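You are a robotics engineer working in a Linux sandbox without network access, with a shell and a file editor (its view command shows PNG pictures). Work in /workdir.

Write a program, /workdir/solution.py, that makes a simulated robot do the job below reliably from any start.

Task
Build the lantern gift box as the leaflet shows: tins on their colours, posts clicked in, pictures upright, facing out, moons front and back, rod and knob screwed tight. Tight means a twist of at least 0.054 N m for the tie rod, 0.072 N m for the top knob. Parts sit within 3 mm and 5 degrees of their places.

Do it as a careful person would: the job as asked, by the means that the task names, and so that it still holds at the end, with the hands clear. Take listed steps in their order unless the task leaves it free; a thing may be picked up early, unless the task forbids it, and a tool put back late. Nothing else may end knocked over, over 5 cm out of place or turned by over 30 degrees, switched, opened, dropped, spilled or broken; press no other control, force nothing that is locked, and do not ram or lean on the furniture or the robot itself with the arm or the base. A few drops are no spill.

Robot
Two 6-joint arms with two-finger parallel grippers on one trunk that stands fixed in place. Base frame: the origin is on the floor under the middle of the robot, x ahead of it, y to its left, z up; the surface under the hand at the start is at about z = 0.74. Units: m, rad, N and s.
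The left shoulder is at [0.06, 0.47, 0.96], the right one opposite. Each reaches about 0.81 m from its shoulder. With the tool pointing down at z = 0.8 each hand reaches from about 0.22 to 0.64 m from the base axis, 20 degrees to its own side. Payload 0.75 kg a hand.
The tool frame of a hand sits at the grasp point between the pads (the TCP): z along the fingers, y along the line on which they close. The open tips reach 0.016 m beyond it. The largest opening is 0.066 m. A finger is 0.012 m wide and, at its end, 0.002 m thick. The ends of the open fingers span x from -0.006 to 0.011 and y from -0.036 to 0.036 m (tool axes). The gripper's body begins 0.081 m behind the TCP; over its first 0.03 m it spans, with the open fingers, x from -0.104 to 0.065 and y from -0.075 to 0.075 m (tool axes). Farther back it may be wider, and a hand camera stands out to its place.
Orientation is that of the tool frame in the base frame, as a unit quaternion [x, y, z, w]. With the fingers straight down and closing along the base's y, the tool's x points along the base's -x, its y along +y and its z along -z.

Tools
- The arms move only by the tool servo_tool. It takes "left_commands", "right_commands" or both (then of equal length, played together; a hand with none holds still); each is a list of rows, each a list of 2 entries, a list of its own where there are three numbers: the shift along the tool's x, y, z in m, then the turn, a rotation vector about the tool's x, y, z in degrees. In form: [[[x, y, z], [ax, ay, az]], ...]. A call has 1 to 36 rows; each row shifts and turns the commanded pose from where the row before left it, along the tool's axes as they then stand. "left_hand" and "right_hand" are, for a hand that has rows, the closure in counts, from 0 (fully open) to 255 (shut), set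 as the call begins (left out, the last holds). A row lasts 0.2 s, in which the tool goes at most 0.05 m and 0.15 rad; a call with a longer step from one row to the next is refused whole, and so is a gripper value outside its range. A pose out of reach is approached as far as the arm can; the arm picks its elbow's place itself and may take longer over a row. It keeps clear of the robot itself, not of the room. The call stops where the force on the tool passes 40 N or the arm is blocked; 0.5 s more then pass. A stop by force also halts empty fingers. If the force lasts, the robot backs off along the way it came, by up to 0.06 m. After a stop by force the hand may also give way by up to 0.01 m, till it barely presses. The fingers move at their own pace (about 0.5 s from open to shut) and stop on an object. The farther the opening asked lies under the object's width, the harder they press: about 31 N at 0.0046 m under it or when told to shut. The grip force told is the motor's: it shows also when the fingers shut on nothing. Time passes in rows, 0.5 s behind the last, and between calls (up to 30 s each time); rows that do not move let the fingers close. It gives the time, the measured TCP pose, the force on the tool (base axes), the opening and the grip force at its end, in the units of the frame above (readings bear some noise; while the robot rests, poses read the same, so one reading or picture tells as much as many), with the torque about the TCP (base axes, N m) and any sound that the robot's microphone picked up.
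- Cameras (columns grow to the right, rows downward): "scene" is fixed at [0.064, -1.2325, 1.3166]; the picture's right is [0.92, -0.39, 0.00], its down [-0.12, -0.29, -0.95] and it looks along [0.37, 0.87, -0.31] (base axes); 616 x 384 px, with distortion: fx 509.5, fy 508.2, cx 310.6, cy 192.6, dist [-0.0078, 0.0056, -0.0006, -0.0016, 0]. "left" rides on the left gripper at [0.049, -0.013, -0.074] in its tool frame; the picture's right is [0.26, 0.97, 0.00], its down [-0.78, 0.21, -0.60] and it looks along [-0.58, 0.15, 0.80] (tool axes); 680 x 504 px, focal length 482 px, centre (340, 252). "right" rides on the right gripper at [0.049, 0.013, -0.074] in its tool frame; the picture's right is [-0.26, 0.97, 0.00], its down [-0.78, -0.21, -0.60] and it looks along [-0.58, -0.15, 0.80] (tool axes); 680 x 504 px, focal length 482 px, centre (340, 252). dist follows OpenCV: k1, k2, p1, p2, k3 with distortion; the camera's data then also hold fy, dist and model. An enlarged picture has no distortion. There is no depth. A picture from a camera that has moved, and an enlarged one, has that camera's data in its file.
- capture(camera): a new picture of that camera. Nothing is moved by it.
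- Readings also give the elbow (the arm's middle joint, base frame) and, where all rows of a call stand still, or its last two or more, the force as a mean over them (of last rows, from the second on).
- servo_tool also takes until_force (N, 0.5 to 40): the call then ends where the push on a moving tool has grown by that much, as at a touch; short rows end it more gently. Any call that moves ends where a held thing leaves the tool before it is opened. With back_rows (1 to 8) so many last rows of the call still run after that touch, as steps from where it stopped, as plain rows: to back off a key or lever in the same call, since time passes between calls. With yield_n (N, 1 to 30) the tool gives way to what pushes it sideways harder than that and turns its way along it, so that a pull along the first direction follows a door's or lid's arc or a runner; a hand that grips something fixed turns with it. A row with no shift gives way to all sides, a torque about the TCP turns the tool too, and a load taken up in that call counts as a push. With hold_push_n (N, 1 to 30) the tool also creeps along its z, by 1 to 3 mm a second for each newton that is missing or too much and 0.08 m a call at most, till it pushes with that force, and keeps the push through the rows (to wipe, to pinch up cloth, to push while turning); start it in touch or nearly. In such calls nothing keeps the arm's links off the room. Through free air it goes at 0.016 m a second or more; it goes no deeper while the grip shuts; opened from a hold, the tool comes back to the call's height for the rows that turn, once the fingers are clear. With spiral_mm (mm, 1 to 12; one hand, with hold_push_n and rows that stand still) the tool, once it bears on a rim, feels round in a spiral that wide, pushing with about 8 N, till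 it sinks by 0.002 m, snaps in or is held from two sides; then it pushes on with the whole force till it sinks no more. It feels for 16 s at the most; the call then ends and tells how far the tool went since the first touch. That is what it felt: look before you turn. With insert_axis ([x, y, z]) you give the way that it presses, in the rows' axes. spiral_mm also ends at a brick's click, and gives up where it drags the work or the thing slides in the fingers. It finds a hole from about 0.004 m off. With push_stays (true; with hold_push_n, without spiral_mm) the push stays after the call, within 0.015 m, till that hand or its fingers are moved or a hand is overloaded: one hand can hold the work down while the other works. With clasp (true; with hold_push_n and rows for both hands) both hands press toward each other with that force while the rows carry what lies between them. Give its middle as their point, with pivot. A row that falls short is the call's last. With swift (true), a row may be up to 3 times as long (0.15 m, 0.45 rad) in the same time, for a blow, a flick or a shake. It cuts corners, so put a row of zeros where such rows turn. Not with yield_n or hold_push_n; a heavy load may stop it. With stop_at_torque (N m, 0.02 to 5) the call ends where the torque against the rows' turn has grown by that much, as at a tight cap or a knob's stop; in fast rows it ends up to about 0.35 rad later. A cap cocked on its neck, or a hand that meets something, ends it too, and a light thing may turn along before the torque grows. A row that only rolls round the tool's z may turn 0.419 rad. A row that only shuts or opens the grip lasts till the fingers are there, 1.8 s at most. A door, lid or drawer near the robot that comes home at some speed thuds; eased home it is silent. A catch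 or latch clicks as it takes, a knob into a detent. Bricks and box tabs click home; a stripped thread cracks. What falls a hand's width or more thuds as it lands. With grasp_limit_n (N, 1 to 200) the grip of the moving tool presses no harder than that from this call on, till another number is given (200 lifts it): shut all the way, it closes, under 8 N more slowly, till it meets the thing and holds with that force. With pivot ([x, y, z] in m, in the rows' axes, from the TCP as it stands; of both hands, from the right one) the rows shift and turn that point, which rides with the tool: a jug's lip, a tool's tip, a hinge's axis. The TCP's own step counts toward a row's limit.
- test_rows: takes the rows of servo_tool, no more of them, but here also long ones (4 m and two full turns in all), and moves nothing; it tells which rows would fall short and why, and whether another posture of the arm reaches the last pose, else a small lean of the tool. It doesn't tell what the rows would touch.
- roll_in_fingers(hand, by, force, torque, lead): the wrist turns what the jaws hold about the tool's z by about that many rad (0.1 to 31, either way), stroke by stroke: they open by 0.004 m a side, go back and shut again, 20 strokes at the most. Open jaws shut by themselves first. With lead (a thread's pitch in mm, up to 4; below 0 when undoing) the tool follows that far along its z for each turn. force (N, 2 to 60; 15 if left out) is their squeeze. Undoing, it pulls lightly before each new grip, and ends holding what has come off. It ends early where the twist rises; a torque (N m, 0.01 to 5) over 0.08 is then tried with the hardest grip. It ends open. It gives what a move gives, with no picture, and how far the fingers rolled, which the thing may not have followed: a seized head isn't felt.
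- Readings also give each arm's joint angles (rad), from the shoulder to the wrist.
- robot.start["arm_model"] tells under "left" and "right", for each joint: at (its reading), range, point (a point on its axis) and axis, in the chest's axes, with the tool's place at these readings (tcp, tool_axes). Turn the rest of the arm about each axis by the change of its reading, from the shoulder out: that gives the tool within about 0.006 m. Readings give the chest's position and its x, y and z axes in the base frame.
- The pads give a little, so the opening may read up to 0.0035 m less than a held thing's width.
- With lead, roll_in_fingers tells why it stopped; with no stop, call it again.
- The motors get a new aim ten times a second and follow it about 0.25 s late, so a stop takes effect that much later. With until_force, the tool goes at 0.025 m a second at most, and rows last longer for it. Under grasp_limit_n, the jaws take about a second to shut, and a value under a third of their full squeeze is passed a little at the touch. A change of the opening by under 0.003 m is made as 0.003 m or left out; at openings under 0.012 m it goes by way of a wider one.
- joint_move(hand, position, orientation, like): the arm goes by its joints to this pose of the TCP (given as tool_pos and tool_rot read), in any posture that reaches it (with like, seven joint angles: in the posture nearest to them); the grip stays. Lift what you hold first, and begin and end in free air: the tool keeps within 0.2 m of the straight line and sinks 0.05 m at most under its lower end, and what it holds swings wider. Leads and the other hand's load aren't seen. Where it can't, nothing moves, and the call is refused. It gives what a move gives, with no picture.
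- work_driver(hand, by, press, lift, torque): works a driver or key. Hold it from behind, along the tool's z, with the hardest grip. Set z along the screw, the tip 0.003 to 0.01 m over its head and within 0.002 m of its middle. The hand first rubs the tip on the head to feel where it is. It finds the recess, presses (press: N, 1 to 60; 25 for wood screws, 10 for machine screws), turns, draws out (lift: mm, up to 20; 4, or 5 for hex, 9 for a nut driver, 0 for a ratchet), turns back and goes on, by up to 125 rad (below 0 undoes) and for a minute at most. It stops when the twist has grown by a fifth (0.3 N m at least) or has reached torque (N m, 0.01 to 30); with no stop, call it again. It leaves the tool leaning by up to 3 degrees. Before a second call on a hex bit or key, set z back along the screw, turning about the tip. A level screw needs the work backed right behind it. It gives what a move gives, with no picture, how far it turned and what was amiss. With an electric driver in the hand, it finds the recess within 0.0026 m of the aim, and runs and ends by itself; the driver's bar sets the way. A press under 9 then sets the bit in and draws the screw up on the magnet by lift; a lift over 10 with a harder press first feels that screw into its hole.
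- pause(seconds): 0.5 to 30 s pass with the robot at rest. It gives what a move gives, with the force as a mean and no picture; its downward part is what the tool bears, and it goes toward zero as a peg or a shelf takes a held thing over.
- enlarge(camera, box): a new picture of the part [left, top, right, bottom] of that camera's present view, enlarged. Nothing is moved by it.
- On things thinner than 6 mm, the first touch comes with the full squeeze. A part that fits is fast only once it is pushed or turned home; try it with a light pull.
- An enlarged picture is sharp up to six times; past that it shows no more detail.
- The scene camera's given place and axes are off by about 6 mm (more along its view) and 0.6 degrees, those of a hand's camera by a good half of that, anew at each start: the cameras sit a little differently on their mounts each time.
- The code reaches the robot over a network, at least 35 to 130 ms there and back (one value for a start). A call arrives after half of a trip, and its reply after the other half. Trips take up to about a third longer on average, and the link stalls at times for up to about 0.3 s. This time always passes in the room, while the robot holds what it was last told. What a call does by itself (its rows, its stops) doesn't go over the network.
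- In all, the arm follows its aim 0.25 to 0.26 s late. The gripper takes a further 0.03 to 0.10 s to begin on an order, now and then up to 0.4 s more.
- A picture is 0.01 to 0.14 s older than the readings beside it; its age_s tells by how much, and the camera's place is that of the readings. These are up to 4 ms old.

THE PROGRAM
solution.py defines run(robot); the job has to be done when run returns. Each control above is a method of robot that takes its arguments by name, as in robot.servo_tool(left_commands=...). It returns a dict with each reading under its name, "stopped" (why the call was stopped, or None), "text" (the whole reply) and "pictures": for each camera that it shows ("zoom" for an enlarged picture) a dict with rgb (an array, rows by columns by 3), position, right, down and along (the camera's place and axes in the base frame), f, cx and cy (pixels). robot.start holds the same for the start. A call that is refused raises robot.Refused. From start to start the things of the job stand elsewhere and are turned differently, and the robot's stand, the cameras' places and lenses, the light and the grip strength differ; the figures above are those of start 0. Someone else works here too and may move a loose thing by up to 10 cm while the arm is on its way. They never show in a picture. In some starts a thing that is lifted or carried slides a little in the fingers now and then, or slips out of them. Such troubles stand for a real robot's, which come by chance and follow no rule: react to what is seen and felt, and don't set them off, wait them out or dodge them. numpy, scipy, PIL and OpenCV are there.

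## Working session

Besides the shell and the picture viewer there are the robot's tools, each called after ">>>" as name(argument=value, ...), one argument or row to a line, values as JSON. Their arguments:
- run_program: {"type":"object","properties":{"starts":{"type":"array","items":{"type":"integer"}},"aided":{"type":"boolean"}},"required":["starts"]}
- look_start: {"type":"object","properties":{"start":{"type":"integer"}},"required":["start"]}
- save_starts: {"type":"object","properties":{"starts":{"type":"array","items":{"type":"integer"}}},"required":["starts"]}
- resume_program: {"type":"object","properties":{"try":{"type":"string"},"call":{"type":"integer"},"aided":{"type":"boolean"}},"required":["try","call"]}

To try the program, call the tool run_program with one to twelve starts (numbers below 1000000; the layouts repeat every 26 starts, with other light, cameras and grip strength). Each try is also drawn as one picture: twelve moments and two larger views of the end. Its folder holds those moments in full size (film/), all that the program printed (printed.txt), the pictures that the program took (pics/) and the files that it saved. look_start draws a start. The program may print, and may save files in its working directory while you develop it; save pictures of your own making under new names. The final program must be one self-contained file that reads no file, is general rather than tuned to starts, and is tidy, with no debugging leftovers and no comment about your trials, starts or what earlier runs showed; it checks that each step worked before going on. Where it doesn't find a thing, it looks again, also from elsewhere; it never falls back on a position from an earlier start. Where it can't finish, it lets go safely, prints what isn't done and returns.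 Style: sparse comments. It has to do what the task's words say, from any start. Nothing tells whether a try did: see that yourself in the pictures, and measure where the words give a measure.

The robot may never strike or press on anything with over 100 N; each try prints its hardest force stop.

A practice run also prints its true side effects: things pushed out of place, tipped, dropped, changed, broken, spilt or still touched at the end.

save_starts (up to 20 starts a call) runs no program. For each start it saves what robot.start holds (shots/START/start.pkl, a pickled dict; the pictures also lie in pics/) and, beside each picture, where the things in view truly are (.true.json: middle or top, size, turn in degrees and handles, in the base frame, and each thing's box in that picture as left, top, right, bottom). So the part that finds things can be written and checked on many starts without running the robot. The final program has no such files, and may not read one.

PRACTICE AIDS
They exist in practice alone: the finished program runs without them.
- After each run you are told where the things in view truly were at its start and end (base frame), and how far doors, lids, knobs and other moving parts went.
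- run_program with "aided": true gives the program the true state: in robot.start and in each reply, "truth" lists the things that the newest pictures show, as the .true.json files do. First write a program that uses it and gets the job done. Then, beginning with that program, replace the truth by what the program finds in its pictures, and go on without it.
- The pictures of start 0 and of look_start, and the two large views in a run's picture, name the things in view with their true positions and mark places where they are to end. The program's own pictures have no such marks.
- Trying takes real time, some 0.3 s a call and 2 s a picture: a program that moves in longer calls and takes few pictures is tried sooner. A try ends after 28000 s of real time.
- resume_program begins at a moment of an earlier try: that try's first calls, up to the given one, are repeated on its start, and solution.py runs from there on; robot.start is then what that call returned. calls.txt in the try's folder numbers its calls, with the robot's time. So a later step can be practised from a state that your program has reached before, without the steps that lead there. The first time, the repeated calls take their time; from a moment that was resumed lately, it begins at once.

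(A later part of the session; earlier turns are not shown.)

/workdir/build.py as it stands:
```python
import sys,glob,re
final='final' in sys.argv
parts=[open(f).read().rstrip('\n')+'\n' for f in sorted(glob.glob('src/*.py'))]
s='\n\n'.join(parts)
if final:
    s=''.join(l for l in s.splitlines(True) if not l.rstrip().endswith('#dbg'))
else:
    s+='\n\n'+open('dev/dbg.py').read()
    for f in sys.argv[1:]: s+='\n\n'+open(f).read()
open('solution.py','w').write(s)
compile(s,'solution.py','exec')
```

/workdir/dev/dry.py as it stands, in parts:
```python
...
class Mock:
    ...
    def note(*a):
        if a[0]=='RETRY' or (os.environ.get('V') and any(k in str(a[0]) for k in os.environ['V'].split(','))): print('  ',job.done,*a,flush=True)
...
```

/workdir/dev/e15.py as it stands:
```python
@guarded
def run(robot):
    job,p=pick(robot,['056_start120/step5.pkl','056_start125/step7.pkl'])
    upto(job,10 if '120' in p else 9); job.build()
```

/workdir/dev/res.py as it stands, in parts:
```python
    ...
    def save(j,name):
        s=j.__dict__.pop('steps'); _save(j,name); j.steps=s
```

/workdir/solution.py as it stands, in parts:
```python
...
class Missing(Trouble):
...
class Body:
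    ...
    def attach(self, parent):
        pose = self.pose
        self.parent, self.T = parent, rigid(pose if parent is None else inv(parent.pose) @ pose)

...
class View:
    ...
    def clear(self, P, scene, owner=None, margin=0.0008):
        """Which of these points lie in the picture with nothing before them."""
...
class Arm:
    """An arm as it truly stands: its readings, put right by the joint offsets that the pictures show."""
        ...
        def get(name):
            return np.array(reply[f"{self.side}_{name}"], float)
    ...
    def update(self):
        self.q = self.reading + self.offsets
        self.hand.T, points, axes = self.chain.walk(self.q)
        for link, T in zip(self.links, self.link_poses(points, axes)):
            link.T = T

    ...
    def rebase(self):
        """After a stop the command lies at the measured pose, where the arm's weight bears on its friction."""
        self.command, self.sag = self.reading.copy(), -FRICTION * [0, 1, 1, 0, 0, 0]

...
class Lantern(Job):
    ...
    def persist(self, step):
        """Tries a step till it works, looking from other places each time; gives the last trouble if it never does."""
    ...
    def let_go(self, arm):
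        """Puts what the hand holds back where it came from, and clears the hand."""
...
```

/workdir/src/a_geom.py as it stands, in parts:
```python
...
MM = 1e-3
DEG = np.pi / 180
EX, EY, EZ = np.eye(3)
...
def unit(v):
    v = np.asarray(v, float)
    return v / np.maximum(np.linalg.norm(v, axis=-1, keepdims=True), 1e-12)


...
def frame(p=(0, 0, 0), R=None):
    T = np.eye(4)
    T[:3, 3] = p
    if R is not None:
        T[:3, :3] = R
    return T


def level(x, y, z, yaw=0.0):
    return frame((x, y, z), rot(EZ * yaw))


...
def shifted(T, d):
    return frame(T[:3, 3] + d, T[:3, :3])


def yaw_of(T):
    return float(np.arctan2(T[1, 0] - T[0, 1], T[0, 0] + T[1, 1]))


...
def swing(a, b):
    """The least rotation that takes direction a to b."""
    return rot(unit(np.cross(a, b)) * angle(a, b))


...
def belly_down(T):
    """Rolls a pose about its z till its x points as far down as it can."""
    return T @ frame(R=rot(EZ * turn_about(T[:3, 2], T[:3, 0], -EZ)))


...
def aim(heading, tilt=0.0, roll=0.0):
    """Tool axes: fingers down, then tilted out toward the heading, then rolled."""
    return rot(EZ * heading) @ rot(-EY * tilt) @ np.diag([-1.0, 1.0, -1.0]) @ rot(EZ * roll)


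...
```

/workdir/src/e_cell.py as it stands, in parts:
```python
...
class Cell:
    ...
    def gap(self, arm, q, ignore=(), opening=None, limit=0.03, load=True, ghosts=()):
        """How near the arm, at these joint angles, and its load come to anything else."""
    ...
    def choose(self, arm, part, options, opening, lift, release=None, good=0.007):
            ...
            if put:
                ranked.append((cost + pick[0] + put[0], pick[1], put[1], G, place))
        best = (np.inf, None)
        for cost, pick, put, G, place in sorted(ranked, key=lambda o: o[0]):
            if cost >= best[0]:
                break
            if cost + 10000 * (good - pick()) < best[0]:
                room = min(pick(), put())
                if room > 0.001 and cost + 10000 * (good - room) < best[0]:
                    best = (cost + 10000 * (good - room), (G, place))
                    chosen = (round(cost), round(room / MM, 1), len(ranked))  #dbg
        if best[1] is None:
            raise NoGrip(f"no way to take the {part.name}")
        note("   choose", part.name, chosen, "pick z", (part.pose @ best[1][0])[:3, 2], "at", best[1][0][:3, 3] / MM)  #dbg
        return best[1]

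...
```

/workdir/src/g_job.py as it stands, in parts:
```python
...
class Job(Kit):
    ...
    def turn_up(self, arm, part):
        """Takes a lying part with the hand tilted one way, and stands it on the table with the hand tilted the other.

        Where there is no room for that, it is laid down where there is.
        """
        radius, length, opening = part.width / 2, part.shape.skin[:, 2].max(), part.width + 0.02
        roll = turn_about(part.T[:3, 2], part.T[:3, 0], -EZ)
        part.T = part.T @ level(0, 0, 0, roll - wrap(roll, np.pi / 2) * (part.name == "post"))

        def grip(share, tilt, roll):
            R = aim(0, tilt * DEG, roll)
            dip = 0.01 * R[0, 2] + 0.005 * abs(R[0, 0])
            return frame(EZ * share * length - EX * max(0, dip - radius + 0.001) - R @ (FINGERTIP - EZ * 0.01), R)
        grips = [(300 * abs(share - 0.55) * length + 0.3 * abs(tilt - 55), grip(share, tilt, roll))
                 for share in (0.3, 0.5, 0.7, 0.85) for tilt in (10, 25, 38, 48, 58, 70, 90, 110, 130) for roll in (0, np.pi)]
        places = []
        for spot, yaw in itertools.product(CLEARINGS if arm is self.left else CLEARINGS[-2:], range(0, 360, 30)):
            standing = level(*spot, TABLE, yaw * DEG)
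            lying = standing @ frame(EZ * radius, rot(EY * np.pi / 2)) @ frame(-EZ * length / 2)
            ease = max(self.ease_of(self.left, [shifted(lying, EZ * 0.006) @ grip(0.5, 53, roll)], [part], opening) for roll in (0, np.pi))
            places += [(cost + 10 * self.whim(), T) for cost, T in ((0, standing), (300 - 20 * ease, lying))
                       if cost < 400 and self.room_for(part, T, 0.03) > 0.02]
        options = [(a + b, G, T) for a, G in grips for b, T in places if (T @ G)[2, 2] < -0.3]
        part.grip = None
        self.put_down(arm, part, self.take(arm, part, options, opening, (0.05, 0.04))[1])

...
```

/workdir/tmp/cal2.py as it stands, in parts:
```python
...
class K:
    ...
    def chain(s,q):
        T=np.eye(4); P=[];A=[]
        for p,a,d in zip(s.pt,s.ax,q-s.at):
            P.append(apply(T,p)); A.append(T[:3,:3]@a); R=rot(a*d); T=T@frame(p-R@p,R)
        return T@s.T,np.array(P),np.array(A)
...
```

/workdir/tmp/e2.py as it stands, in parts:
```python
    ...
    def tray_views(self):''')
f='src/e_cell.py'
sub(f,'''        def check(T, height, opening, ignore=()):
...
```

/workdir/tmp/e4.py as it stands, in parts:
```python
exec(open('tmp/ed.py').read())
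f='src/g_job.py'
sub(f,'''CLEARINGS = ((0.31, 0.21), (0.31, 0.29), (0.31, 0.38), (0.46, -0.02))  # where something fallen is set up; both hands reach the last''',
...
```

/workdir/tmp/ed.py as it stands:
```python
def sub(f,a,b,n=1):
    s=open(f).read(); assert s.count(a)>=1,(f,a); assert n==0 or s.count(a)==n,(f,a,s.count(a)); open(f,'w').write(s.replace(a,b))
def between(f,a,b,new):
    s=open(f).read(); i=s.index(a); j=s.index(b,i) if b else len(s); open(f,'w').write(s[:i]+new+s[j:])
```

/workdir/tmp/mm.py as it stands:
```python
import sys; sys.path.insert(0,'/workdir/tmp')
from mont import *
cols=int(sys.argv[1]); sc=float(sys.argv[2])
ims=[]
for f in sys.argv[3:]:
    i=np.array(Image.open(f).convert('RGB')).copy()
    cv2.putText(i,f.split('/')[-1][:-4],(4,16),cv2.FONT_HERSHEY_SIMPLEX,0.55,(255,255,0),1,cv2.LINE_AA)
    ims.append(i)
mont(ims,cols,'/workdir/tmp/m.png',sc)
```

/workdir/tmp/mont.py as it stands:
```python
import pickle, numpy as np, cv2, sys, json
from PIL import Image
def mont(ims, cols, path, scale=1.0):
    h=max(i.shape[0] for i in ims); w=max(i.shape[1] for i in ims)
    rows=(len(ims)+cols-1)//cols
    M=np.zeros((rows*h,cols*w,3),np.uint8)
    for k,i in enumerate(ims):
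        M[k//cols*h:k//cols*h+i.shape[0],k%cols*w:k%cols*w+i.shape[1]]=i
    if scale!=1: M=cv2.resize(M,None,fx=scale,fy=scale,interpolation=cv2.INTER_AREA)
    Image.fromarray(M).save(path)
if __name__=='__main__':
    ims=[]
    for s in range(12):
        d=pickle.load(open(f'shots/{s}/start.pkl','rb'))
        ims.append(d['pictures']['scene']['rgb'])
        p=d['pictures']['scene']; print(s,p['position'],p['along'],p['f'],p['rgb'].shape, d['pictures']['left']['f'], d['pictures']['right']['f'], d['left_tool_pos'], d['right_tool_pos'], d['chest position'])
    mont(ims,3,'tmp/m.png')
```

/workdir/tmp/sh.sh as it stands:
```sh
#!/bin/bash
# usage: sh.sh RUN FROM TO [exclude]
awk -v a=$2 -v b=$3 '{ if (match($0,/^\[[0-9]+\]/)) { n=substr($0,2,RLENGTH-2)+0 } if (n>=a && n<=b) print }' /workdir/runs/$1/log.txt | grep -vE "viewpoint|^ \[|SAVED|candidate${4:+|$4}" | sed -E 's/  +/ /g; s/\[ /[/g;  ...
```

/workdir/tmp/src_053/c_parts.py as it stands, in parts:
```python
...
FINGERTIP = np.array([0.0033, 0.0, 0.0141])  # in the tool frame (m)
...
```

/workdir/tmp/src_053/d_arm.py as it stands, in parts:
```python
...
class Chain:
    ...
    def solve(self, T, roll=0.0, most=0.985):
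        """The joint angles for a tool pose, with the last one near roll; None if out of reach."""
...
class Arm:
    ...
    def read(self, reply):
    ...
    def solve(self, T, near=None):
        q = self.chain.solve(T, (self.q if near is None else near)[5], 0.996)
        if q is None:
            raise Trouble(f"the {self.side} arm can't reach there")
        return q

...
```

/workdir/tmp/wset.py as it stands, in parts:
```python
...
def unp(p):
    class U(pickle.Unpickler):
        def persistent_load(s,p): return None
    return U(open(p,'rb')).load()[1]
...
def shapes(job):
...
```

```bash
cd /workdir; bash tmp/sh.sh 057_start120 85 130 | head -60; python tmp/mm.py 2 1 runs/057_start120/*loose.jpg
```

```text
[85] RESTORED 056_start120/step5.pkl
[85] STEP 5 the green tin
[85] choose tin (-15, 7.0, 164) pick z [0.08 -0.04 -1. ] at [0. 0. 72.]
[88] rack 1046 0.88 [-0.29 1.02 0.22 0.03 0.01 0.16]
[88] confirm tin (150, 0.75) [-0.2 -0.05 0.23 -0.05 0.08 0. ]
[89] settle 1 [-0.07 -1.08 0.3 ] [-0.02 0.04 0.05]
[90] settle 0 [0.74 -0.47 0.43] [-0.05 0.07 0.13]
[91] gripped 38.6 [0.46 0.54 0.18 -0.03 0.14 -0.04]
[92] left servo_tool STOP stopped in row 6 (left hand): the held thing left the tool; the commanded pose is now the measured one 
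[92] RETRY the tin slipped from the fingers ['place_tin:2144', 'hold:1983', 'take:1974', 'lift:1000', 'follow:962', 'send:938', 'call:929']
[100] sight left rack 788 0.74 [-21.67 2.32 -0.3 0.15 -0.07 -0.1 ]
[104] study tin [0.9, 0.2, 0.2] (124, 0.28) [444.56 179.78 832.29] [-0.03 0.03 1. ] 0.0
[104] study tin [8.9, 5.9] (321, 0.82) [476.1 156.22 788.1 ] [0.73 -0.68 -0.02] 0.0
[104] study tin [1.4, 0.6] (70, 0.33) [454.45 177.33 783.5 ] [0.3 0.11 -0.95] -13.4
[104] study tin [8.7, 5.0] (311, 0.81) [476.7 155.89 786.87] [0.73 -0.68 -0.02] -0.5
[104] study tin [0.9, -0.2] (125, 0.28) [461.81 163.66 806.7 ] [0.54 -0.45 0.71] -3.7
[104] blobs [(0.87, array([471.07, 161.43, 791.3 ])), (0.86, array([452.62, 179.24, 786.36])), (0.84, array([481.78, 159.07, 773.43])), (0.77, array([460.3 , 163.8 , 811.23]))] 321 0.82
[104] TRUTH (True, None) tea tin [0.48, 0.15, 0.78] -133.0 err [-7.9 1.22 1.1 ] axis [0.73 -0.68 -0.02] None
[104] RETRY no way to take the tin ['place_tin:2144', 'hold:1982', 'stand:2001', 'turn_up:2028', 'take:1970', 'choose:1408']
[106] RETRY no way to take the tin ['place_tin:2144', 'hold:1982', 'stand:2001', 'turn_up:2028', 'take:1970', 'choose:1408']
[108] RETRY no way to take the tin ['place_tin:2144', 'hold:1982', 'stand:2001', 'turn_up:2028', 'take:1970', 'choose:1408']
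[110] RETRY no way to take the tin ['place_tin:2144', 'hold:1982', 'stand:2001', 'turn_up:2028', 'take:1970', 'choose:1408']
[112] RETRY no way to take the tin ['place_tin:2144', 'hold:1982', 'stand:2001', 'turn_up:2028', 'take:1970', 'choose:1408']
[114] RETRY no way to take the tin ['place_tin:2144', 'hold:1982', 'stand:2001', 'turn_up:2028', 'take:1970', 'choose:1408']
[116] RETRY no way to take the tin ['place_tin:2144', 'hold:1982', 'stand:2001', 'turn_up:2028', 'take:1970', 'choose:1408']
[118] RETRY no way to take the tin ['place_tin:2144', 'hold:1982', 'stand:2001', 'turn_up:2028', 'take:1970', 'choose:1408']
[120] RETRY no way to take the tin ['place_tin:2144', 'hold:1982', 'stand:2001', 'turn_up:2028', 'take:1970', 'choose:1408']
[125] END real 102 [22. 0.] cpu 21
```

View /workdir/tmp/m.png

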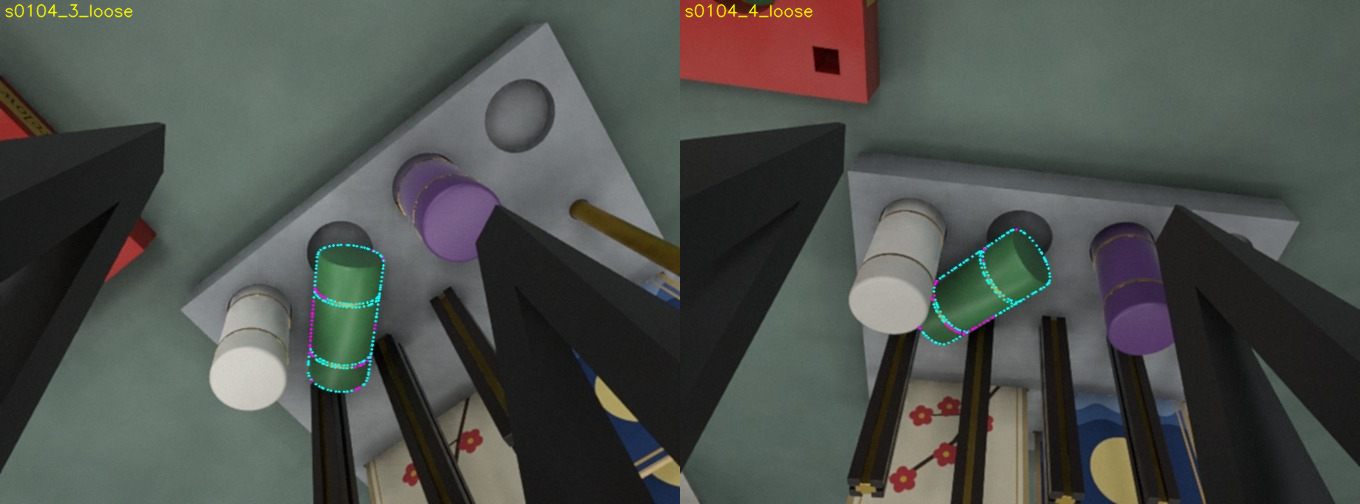

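```bash
cd /workdir && cat > tmp/g1.py <<'E'
exec(open('/workdir/tmp/wset.py').read())
job=unp('/workdir/runs/056_start120/step5.pkl'); shapes(job); part=job.tins[1]; arm=job.left
print(job.rack.place, yaw_of(job.rack.T)/DEG)
z=unit([.73,-.68,-.02]); R=swing(EZ,z); part.parent=None; part.T=belly_down(frame(np.array([476.1,156.2,788.1])*MM-z*.042,R))
radius,length=.02,.084
def grip(share, tilt, roll):
    R = aim(0, tilt * DEG, roll)
    dip = 0.01 * R[0, 2] + 0.005 * abs(R[0, 0])
    return frame(EZ * share * length - EX * max(0, dip - radius + 0.001) - R @ (FINGERTIP - EZ * 0.01), R)
out=[]
for op in (.06,.05):
  for share,tilt,roll,side in itertools.product((.1,.2,.3,.5),(70,90,105,120,135,150),(0,np.pi),(-30,-15,0,15,30)):
    G=level(0,0,0,side*DEG)@grip(share,tilt,roll); q=arm.chain.solve(shifted(part.T@G,EZ*.006),0,.98)
    if q is not None: out.append((round(job.gap(arm,q,arm.mate.bodies,op,.01,False)/MM,1),op,share,tilt,round(roll),side))
for o in sorted(out,reverse=True)[:40]: print(o)
print([o for o in sorted(out,reverse=True) if o[1]==.06 and o[5]==0][:8])
E
python tmp/g1.py | sed 's/np.float64//g'
```

```text
[0.52 0.21 0.74] 0.3191754484136718
((4.7), 0.06, 0.1, 105, 0, 15)
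((4.0), 0.06, 0.2, 105, 3, 15)
((3.3), 0.05, 0.2, 105, 3, 15)
((3.3), 0.05, 0.1, 105, 0, 15)
((3.0), 0.05, 0.3, 120, 0, 15)
((2.4), 0.06, 0.2, 105, 0, 0)
((2.4), 0.05, 0.2, 105, 0, 0)
((2.3), 0.06, 0.2, 105, 0, 15)
((2.2), 0.06, 0.1, 105, 3, 30)
((2.2), 0.05, 0.2, 105, 3, 30)
((2.2), 0.05, 0.2, 105, 0, 30)
((2.2), 0.05, 0.2, 105, 0, 15)
((2.2), 0.05, 0.1, 105, 3, 30)
((2.2), 0.05, 0.1, 105, 0, 30)
((2.1), 0.06, 0.3, 120, 0, 15)
((2.1), 0.06, 0.1, 105, 0, 30)
((2.1), 0.05, 0.3, 120, 3, 30)
((2.1), 0.05, 0.3, 120, 0, 30)
((2.1), 0.05, 0.2, 120, 0, 30)
((2.1), 0.05, 0.1, 120, 0, 30)
((2.0), 0.06, 0.2, 105, 3, 30)
((2.0), 0.06, 0.2, 105, 0, 30)
((1.9), 0.06, 0.1, 120, 0, 30)
((1.8), 0.06, 0.2, 120, 3, 30)
((1.8), 0.06, 0.2, 120, 0, 30)
((1.8), 0.05, 0.2, 120, 3, 30)
((1.7), 0.06, 0.3, 120, 3, 30)
((1.6), 0.06, 0.3, 120, 0, 30)
((0.8), 0.06, 0.1, 105, 3, 15)
((0.8), 0.05, 0.1, 105, 3, 15)
((0.2), 0.05, 0.1, 120, 3, 30)
((-0.0), 0.06, 0.3, 120, 3, 15)
((-1.3), 0.05, 0.3, 120, 3, 15)
((-1.8), 0.06, 0.3, 105, 3, 30)
((-1.9), 0.06, 0.1, 90, 3, 30)
((-2.1), 0.06, 0.1, 120, 3, 30)
((-2.2), 0.06, 0.2, 120, 0, 15)
((-2.2), 0.05, 0.2, 120, 0, 15)
((-2.6), 0.06, 0.1, 105, 0, 0)
((-2.6), 0.05, 0.1, 105, 0, 0)
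[((2.4), 0.06, 0.2, 105, 0, 0), ((-2.6), 0.06, 0.1, 105, 0, 0), ((-4.1), 0.06, 0.3, 105, 0, 0), ((-5.0), 0.06, 0.3, 120, 0, 0), ((-5.1), 0.06, 0.5, 120, 3, 0), ((-7.9), 0.06, 0.2, 90, 0, 0), ((-8.0), 0.06, 0.3, 120, 3, 0), ((-8.3), 0.06, 0.1, 90, 0, 0)]
```

```bash
cd /workdir && cat > tmp/e5.py <<'E'
exec(open('tmp/ed.py').read())
f='src/g_job.py'
between(f,'''        def grip(share, tilt, roll):
            R = aim(0, tilt * DEG, roll)
            dip''','''        places = []''','''        def grip(share, tilt, roll, side=0.0):
            R = aim(0, tilt * DEG, roll * DEG)
            dip = 0.01 * R[0, 2] + 0.005 * abs(R[0, 0])
            pad = EZ * share * length - EX * max(0, dip - radius + 0.001)
            return level(0, 0, 0, side * DEG) @ frame(pad - R @ (FINGERTIP - EZ * 0.01), R)

        def room(numbers):
            q = arm.chain.solve(shifted(part.T, EZ * 0.006) @ grip(*numbers), 0.0, 0.98)
            return -1 if q is None else self.gap(arm, q, arm.mate.bodies, opening, 0.006)
        plain = list(itertools.product((0.3, 0.5, 0.7, 0.85), (10, 25, 38, 48, 58, 70, 90, 110, 130), (0, 180), [0]))
        odd = self.dice.uniform((0.12, 10, 0, -35), (0.88, 150, 2, 35), (1200, 4)) * (1, 1, 1, part.name != "post")
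        odd[:, 2] = odd[:, 2] // 1 * 180
        grips = [(300 * abs(x[0] - 0.55) * length + 0.3 * abs(x[1] - 55) + abs(x[3]), grip(*x)) for x in plain + sorted(odd, key=room)[-16:]]
''')
sub(f,'''grip(0.5, 53, roll)], [part], opening) for roll in (0, np.pi))''','''grip(0.5, 53, roll)], [part], opening) for roll in (0, 180))''')
f='src/e_cell.py'
sub(f,'''                if room > 0.001 and cost + 10000 * (good - room) < best[0]:
                    best = (cost + 10000 * (good - room), (G, place))
''','''                cost += 10000 * (good - room) + 1000 * (room < 0.001)
                if room > 0.001 - 0.0003 * abs(self.stray) and cost < best[0]:
                    best = (cost, (G, place))
''')
E
python tmp/e5.py; python build.py dev/aided.py dev/res.py dev/e15.py && (python dev/dry.py 3 & python tmp/dstand.py 3 tin 18 | sed 's/np.float64//g' | cut -c1-200 | tail -6; wait)
```

```text
3 done 21 795 38
0.47 -0.05 0.74 347 ok 7 [((204, 7.0), [0.3, -0.2, -0.9]), ('l', [0.29, 0.25], 'lie 60'), ((26, 7.0), [-0.3, -0.6, -0.7]), ('l', [0.31, 0.29], 'stand')]
0.27 0.37 0.74 46 ok 6 [((25, 7.0), [-0.5, -0.5, -0.7]), ('l', [0.31, 0.29], 'stand')]
0.29 0.15 0.74 306 ok 4 [((22, (6.8)), [-0.3, 0.4, -0.8]), ('l', [0.31, 0.21], 'stand')]
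0.24 0.14 0.74 193 ok 17 [((167, 7.0), [0.0, -0.0, -1.0]), ('l', [0.29, 0.42], 'lie -60'), ((23, 7.0), [-0.3, 0.6, -0.7]), ('l', [0.31, 0.29], 'stand')]
0.49 0.19 0.767 268 no way to take the tin 8 []
0.5 0.36 0.767 268 ok 17 [((216, (5.8)), [0.1, -0.3, -0.9]), ('l', [0.27, 0.36], 'lie 30'), ((23, 7.0), [-0.6, -0.3, -0.7]), ('l', [0.31, 0.29], 'stand')]
```

>>> resume_program(
  try="056_start120",
  call=85,
  aided=true,
)

```text
start 120: the program ran to its end; ended at 424 s after 146 calls; force stops 0; side effects: none; picture: runs/058_start120/film.png
truly, at the start (base frame, m): lantern base middle [0.548, -0.067, 0.76], turned -159.0 degrees; tea tin middle [0.455, 0.176, 0.799], turned -90.0 degrees; tea tin middle [0.455, 0.312, 0.799], turned -90.0 degrees; tea tin middle [0.455, 0.108, 0.799], turned -90.0 degrees; tea tin middle [0.455, 0.244, 0.799], turned -90.0 degrees; moon panel middle [0.61, 0.278, 0.815], turned -90.0 degrees; blossom panel middle [0.61, 0.142, 0.815], turned -90.0 degrees; moon panel middle [0.673, 0.278, 0.815], turned -90.0 degrees; blossom panel middle [0.673, 0.142, 0.815], turned -90.0 degrees; large roof middle [0.626, -0.321, 0.775], turned -93.0 degrees; small roof middle [0.459, -0.269, 0.766], turned -93.0 degrees; corner post middle [0.53, 0.262, 0.825], turned -90.0 degrees; corner post middle [0.53, 0.21, 0.825], turned -90.0 degrees; corner post middle [0.53, 0.158, 0.825], turned -90.0 degrees; corner post middle [0.53, 0.106, 0.825], turned -90.0 degrees; tie rod middle [0.53, 0.314, 0.852], turned -90.0 degrees
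truly, at the end (base frame, m): lantern base middle [0.288, 0.003, 0.76], turned 179.0 degrees; tea tin middle [0.318, 0.031, 0.8], turned -90.0 degrees; tea tin middle [0.26, 0.032, 0.8], turned -92.0 degrees; tea tin middle [0.259, -0.026, 0.8], turned -45.0 degrees; tea tin middle [0.317, -0.027, 0.8], turned -133.0 degrees; moon panel middle [0.61, 0.278, 0.815], turned -90.0 degrees; blossom panel middle [0.61, 0.142, 0.815], turned -90.0 degrees; moon panel middle [0.673, 0.278, 0.815], turned -90.0 degrees; blossom panel middle [0.673, 0.142, 0.815], turned -90.0 degrees; large roof middle [0.626, -0.321, 0.775], turned -93.0 degrees; small roof middle [0.459, -0.269, 0.766], turned -93.0 degrees; corner post middle [0.53, 0.262, 0.825], turned -90.0 degrees; corner post middle [0.53, 0.21, 0.825], turned -90.0 degrees; corner post middle [0.224, 0.07, 0.83], turned -91.0 degrees; corner post middle [0.356, 0.068, 0.83], turned -91.0 degrees; tie rod middle [0.53, 0.314, 0.852], turned -90.0 degrees
```

>>> resume_program(
  try="056_start125",
  call=189,
  aided=true,
)

```text
start 125: the program ran to its end; ended at 547 s after 104 calls; force stops 0; side effects: none; picture: runs/059_start125/film.png
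truly, at the start (base frame, m): lantern base middle [0.534, -0.019, 0.76], turned 15.0 degrees; tea tin middle [0.443, 0.227, 0.799], turned -93.0 degrees; tea tin middle [0.45, 0.363, 0.799], turned -93.0 degrees; tea tin middle [0.439, 0.159, 0.799], turned -93.0 degrees; tea tin middle [0.446, 0.295, 0.799], turned -93.0 degrees; moon panel middle [0.603, 0.321, 0.815], turned -93.0 degrees; blossom panel middle [0.595, 0.185, 0.815], turned -93.0 degrees; moon panel middle [0.666, 0.317, 0.815], turned -93.0 degrees; blossom panel middle [0.658, 0.181, 0.815], turned -93.0 degrees; large roof middle [0.64, -0.245, 0.775], turned -90.0 degrees; small roof middle [0.428, -0.222, 0.766], turned -124.0 degrees; corner post middle [0.522, 0.309, 0.825], turned -93.0 degrees; corner post middle [0.519, 0.257, 0.825], turned -93.0 degrees; corner post middle [0.516, 0.205, 0.825], turned -93.0 degrees; corner post middle [0.513, 0.153, 0.825], turned -93.0 degrees; tie rod middle [0.525, 0.361, 0.852], turned -93.0 degrees
truly, at the end (base frame, m): lantern base middle [0.28, 0.006, 0.76], turned 0.0 degrees; tea tin middle [0.252, -0.024, 0.8], turned -90.0 degrees; tea tin middle [0.31, -0.024, 0.8], turned -92.0 degrees; tea tin middle [0.309, 0.035, 0.8], turned -95.0 degrees; tea tin middle [0.252, 0.034, 0.8], turned -133.0 degrees; moon panel middle [0.603, 0.321, 0.815], turned -93.0 degrees; blossom panel middle [0.595, 0.185, 0.815], turned -93.0 degrees; moon panel middle [0.666, 0.317, 0.815], turned -93.0 degrees; blossom panel middle [0.658, 0.181, 0.815], turned -93.0 degrees; large roof middle [0.64, -0.245, 0.775], turned -90.0 degrees; small roof middle [0.428, -0.222, 0.766], turned -124.0 degrees; corner post middle [0.522, 0.309, 0.825], turned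 -93.0 degrees; corner post middle [0.519, 0.257, 0.825], turned -93.0 degrees; corner post middle [0.516, 0.205, 0.825], turned -93.0 degrees; corner post middle [0.347, 0.071, 0.83], turned -90.0 degrees; tie rod middle [0.525, 0.361, 0.852], turned -93.0 degrees
```

```bash
cd /workdir; W=170 bash tmp/sh.sh 058_start120 104 235 "push|settle|watch|lean tow" | head -70; echo; W=170 bash tmp/sh.sh 059_start125 195 270 "push|settle|watch|lean tow" | head -50
```

```text
[106] seen [-0.31 0.11 -14.11 0.08 -0.09 -0.33]
[110] seated tin (115, 0.82) [-0.2 0.28 -0.06 0.12 0.56 -0. ] [-0.3 0.05 -0.38 0.03 -0.02 -0.09]
[110] STEP 6 the purple tin
[110] choose tin (-38, 7.0, 125) pick z [0.08 -0.04 -1. ] at [0. 0. 62.]
[113] rack 999 0.87 [0. 0.21 0.26 0.04 0.01 0.09]
[113] confirm tin (171, 0.88) [0.02 0.23 0.33 0.2 -0.07 -0. ]
[119] gripped 38.6 [0.35 0.42 0.34 -0.09 -0.1 0.05]
[134] seen [-0.21 0.4 -13.65 0.6 0.38 -0.23]
[138] seated tin (157, 0.86) [0.21 0.33 -0.46 -0.89 0.41 0. ] [0.27 0.38 -0.3 0.01 -0.02 -0.02]
[138] STEP 7 the white tin
[138] choose tin (-24, 7.0, 148) pick z [0.09 0. -1. ] at [0. 0. 62.]
[141] rack 845 0.95 [-0.06 -0.49 0.35 -0.03 0.01 -0.21]
[141] confirm tin (170, 0.84) [-0.39 -0.1 0.67 -0.03 0.17 -0. ]
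[146] gripped 38.9 [0.99 1.29 -0. -0.08 0.01 0.03]
[162] seen [-0.72 0.54 -13.65 -0.1 -0.31 0.65]
[166] seated tin (160, 0.85) [-0.1 0.09 -0.36 -0.34 0.14 0. ] [0.94 -0.76 -0.33 0.04 -0.04 0.06]
[166] STEP 8 post 1
[166] choose post (64, 7.0, 80) pick z [0. -0.21 -0.98] at [0. 0. 110.]
[170] rack 190 0.95 [0.3 -1.37 0.07 0.02 -0. 0.15]
[170] confirm post (160, 0.97) [0.19 -0.75 -0.26 -0.07 -0.06 -0.52]
[175] gripped 17.4 [0.34 -0.14 0.18 -0.03 0.01 -0.14]
[191] left servo_tool heard: snap
[191] snapped True 18 [-1.22 -1.1 -14.39 0.12 0.93 -0.73]
[195] seated post (116, 0.81) [0.14 0.21 -0.13 0.07 -0.11 0.31] [-0.19 0.59 -0.16 0.01 0.01 0.03]
[195] STEP 9 post 2
[195] choose post (37, 7.0, 144) pick z [0. 0. -1.] at [0. 0. 90.]
[198] rack 312 0.91 [0.02 0.65 0.02 0.01 0.03 -0.24]
[198] confirm post (187, 0.90) [-0. 0.09 -0.25 0.12 0.07 0.03]
[205] gripped 17.4 [-0.37 0.06 -0.58 -0.04 -0.14 -0.15]
[220] left servo_tool heard: snap
[220] snapped True 13 [-0.68 1.07 -13.95 0.07 0.21 -0.2 ]
[224] seated post (137, 0.72) [0.06 0.27 -0.39 0.5 -0.04 0.08] [0.49 -1.02 -0.07 -0.01 -0.02 0.02]
[231] END real 171 [115. 0.] cpu 31

[198] gripped 38.9 [0.75 -0.52 0.46 -0.11 0.14 0.34]
[200] left servo_tool STOP stopped in row 6 (left hand): the held thing left the tool; the commanded pose is now the measured one 
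[200] RETRY the tin slipped from the fingers ['place_tin:2153', 'lead_in:2121', 'travel:1246', 'follow:962', 'send:938', 'call:929']
[208] sight left rack 835 0.92 [8.32 1.77 -0.18 -0.03 -0.2 0.12]
[212] study tin [-2.4, -2.1, -2.9] (59, 0.12) [411.39 124.49 837.42] [0.19 0.2 0.96] 0.0
[212] study tin [5.2, 7.5] (262, 0.91) [585.86 -104.63 762.53] [-0.88 -0.47 -0. ] 0.0
[212] study tin [2.1, 1.4] (106, 0.38) [578.65 -86.47 781.47] [0.95 0.29 -0.12] 0.0
[212] study tin [6.4, 8.3] (264, 0.94) [589.33 -109.38 759.28] [-0.88 -0.47 -0.01] -0.9
[212] study tin [2.5, 2.3] (120, 0.42) [561.4 -74.93 792.26] [0.96 -0.05 -0.29] 0.0
[212] blobs [(0.78, array([586.54, -101.47, 772.01])), (0.77, array([576.9 , -86.72, 783.36])), (0.75, array([600.44, -113.81, 762.03])), (0.72, array([564.31, -72.24, 79
[212] TRUTH (True, None) tea tin [0.59, -0.10, 0.76] 118.0 err [-1.67 -3.38 -0.72] axis [-0.88 -0.47 -0.01] None
[212] choose tin (41, 7.0, 158) pick z [0.65 0.2 -0.74] at [-5.18 -0.93 51.69]
[215] confirm tin (291, 0.96) [-0.67 -1.87 1.39 0.45 -0.61 0. ]
[223] gripped 38.4 [0.74 1.05 -0.4 -0.05 0.05 -0.28]
[231] choose tin (-2, np.float64(6.8), 53) pick z [0.21 -0.37 -0.91] at [0. 0. 62.]
[235] confirm tin (139, 0.92) [1.5 2.5 0.44 0.15 -0.16 -0. ]
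[241] gripped 38.4 [-0.03 0.16 0.1 -0.12 0.02 0.19]
[256] seen [-0.43 -1.08 -13.21 0.07 -0.29 -0.34]
[260] seated tin (175, 0.88) [-0.62 -0.45 0.25 0.16 -0.4 -0. ] [-0.28 -0.35 0.31 -0.09 -0.04 0. ]
[260] STEP 8 post 1
[260] choose post (38, 7.0, 144) pick z [0. -0. -1.] at [0. 0. 90.]
[263] rack 278 0.92 [-0.52 -0.22 0.07 0.02 0.01 -0.03]
[263] confirm post (184, 0.93) [-0.1 0.08 -0.25 0.28 0.09 -0.28]
[269] gripped 17.3 [0.14 -0.42 -0.67 0.15 0.07 0. ]
```

```bash
cd /workdir && cat > dev/drop.py <<'E'
DROP={}; RNG=np.random.default_rng()
_follow=Arm.follow
def follow(s,path,*a,**k):
    if s.load is not None and DROP:
        fr=[f.function for f in __import__('inspect').stack(0)[1:5]]
        kind=DROP['kind']
        if (kind=='lift' and fr[0]=='lift') or (kind in('way','end') and fr[0]=='travel'):
            DROP.clear(); n=len(path) if kind=='end' else max(1,int(len(path)*RNG.uniform(.4 if kind=='lift' else .1,1)))
            _follow(s,path[:n],still=1)
            part,s.load=s.load,None; part.attach(None); note('DROP',part.name,kind,part.place)
            s.grip(part.width+.01); s.grip(0.0); s.aimed=None; s.rebase()
            raise Missing(part,'was dropped on purpose')
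    return _follow(s,path,*a,**k)
Arm.follow=follow
def dropping(job,which,chance,last):
    steps=job.steps()
    while job.done<last:
        K=job.done; note('STEP',K,steps[K][0]); c=CALLS[0]
        if K in which and RNG.random()<chance: DROP.update(kind=RNG.choice(['lift','way','end'],p=[.35,.4,.25]))
        armed=dict(DROP); trouble=job.persist(steps[K][1]); DROP.clear()
        if armed or trouble: note('OUTCOME',steps[K][0],armed.get('kind'),trouble or 'ok',CALLS[0]-c)
        if trouble:
            print(steps[K][0],trouble)
            save(job,f'fail{K}')
            if K<4 or K>7: break
            for arm in job.arms: job.let_go(arm)
        job.done+=1; save(job,f'step{job.done}')
    for arm in job.arms: job.let_go(arm)
E
cat > dev/e16.py <<'E'
@guarded
def run(robot):
    dropping(Lantern(robot),range(4,13),0.6,13)
E
python build.py dev/aided.py dev/res.py dev/drop.py dev/e16.py && python dev/dry.py 3 && cp solution.py tmp/sol_060.py
```

```text
3 done 21 795 42
```

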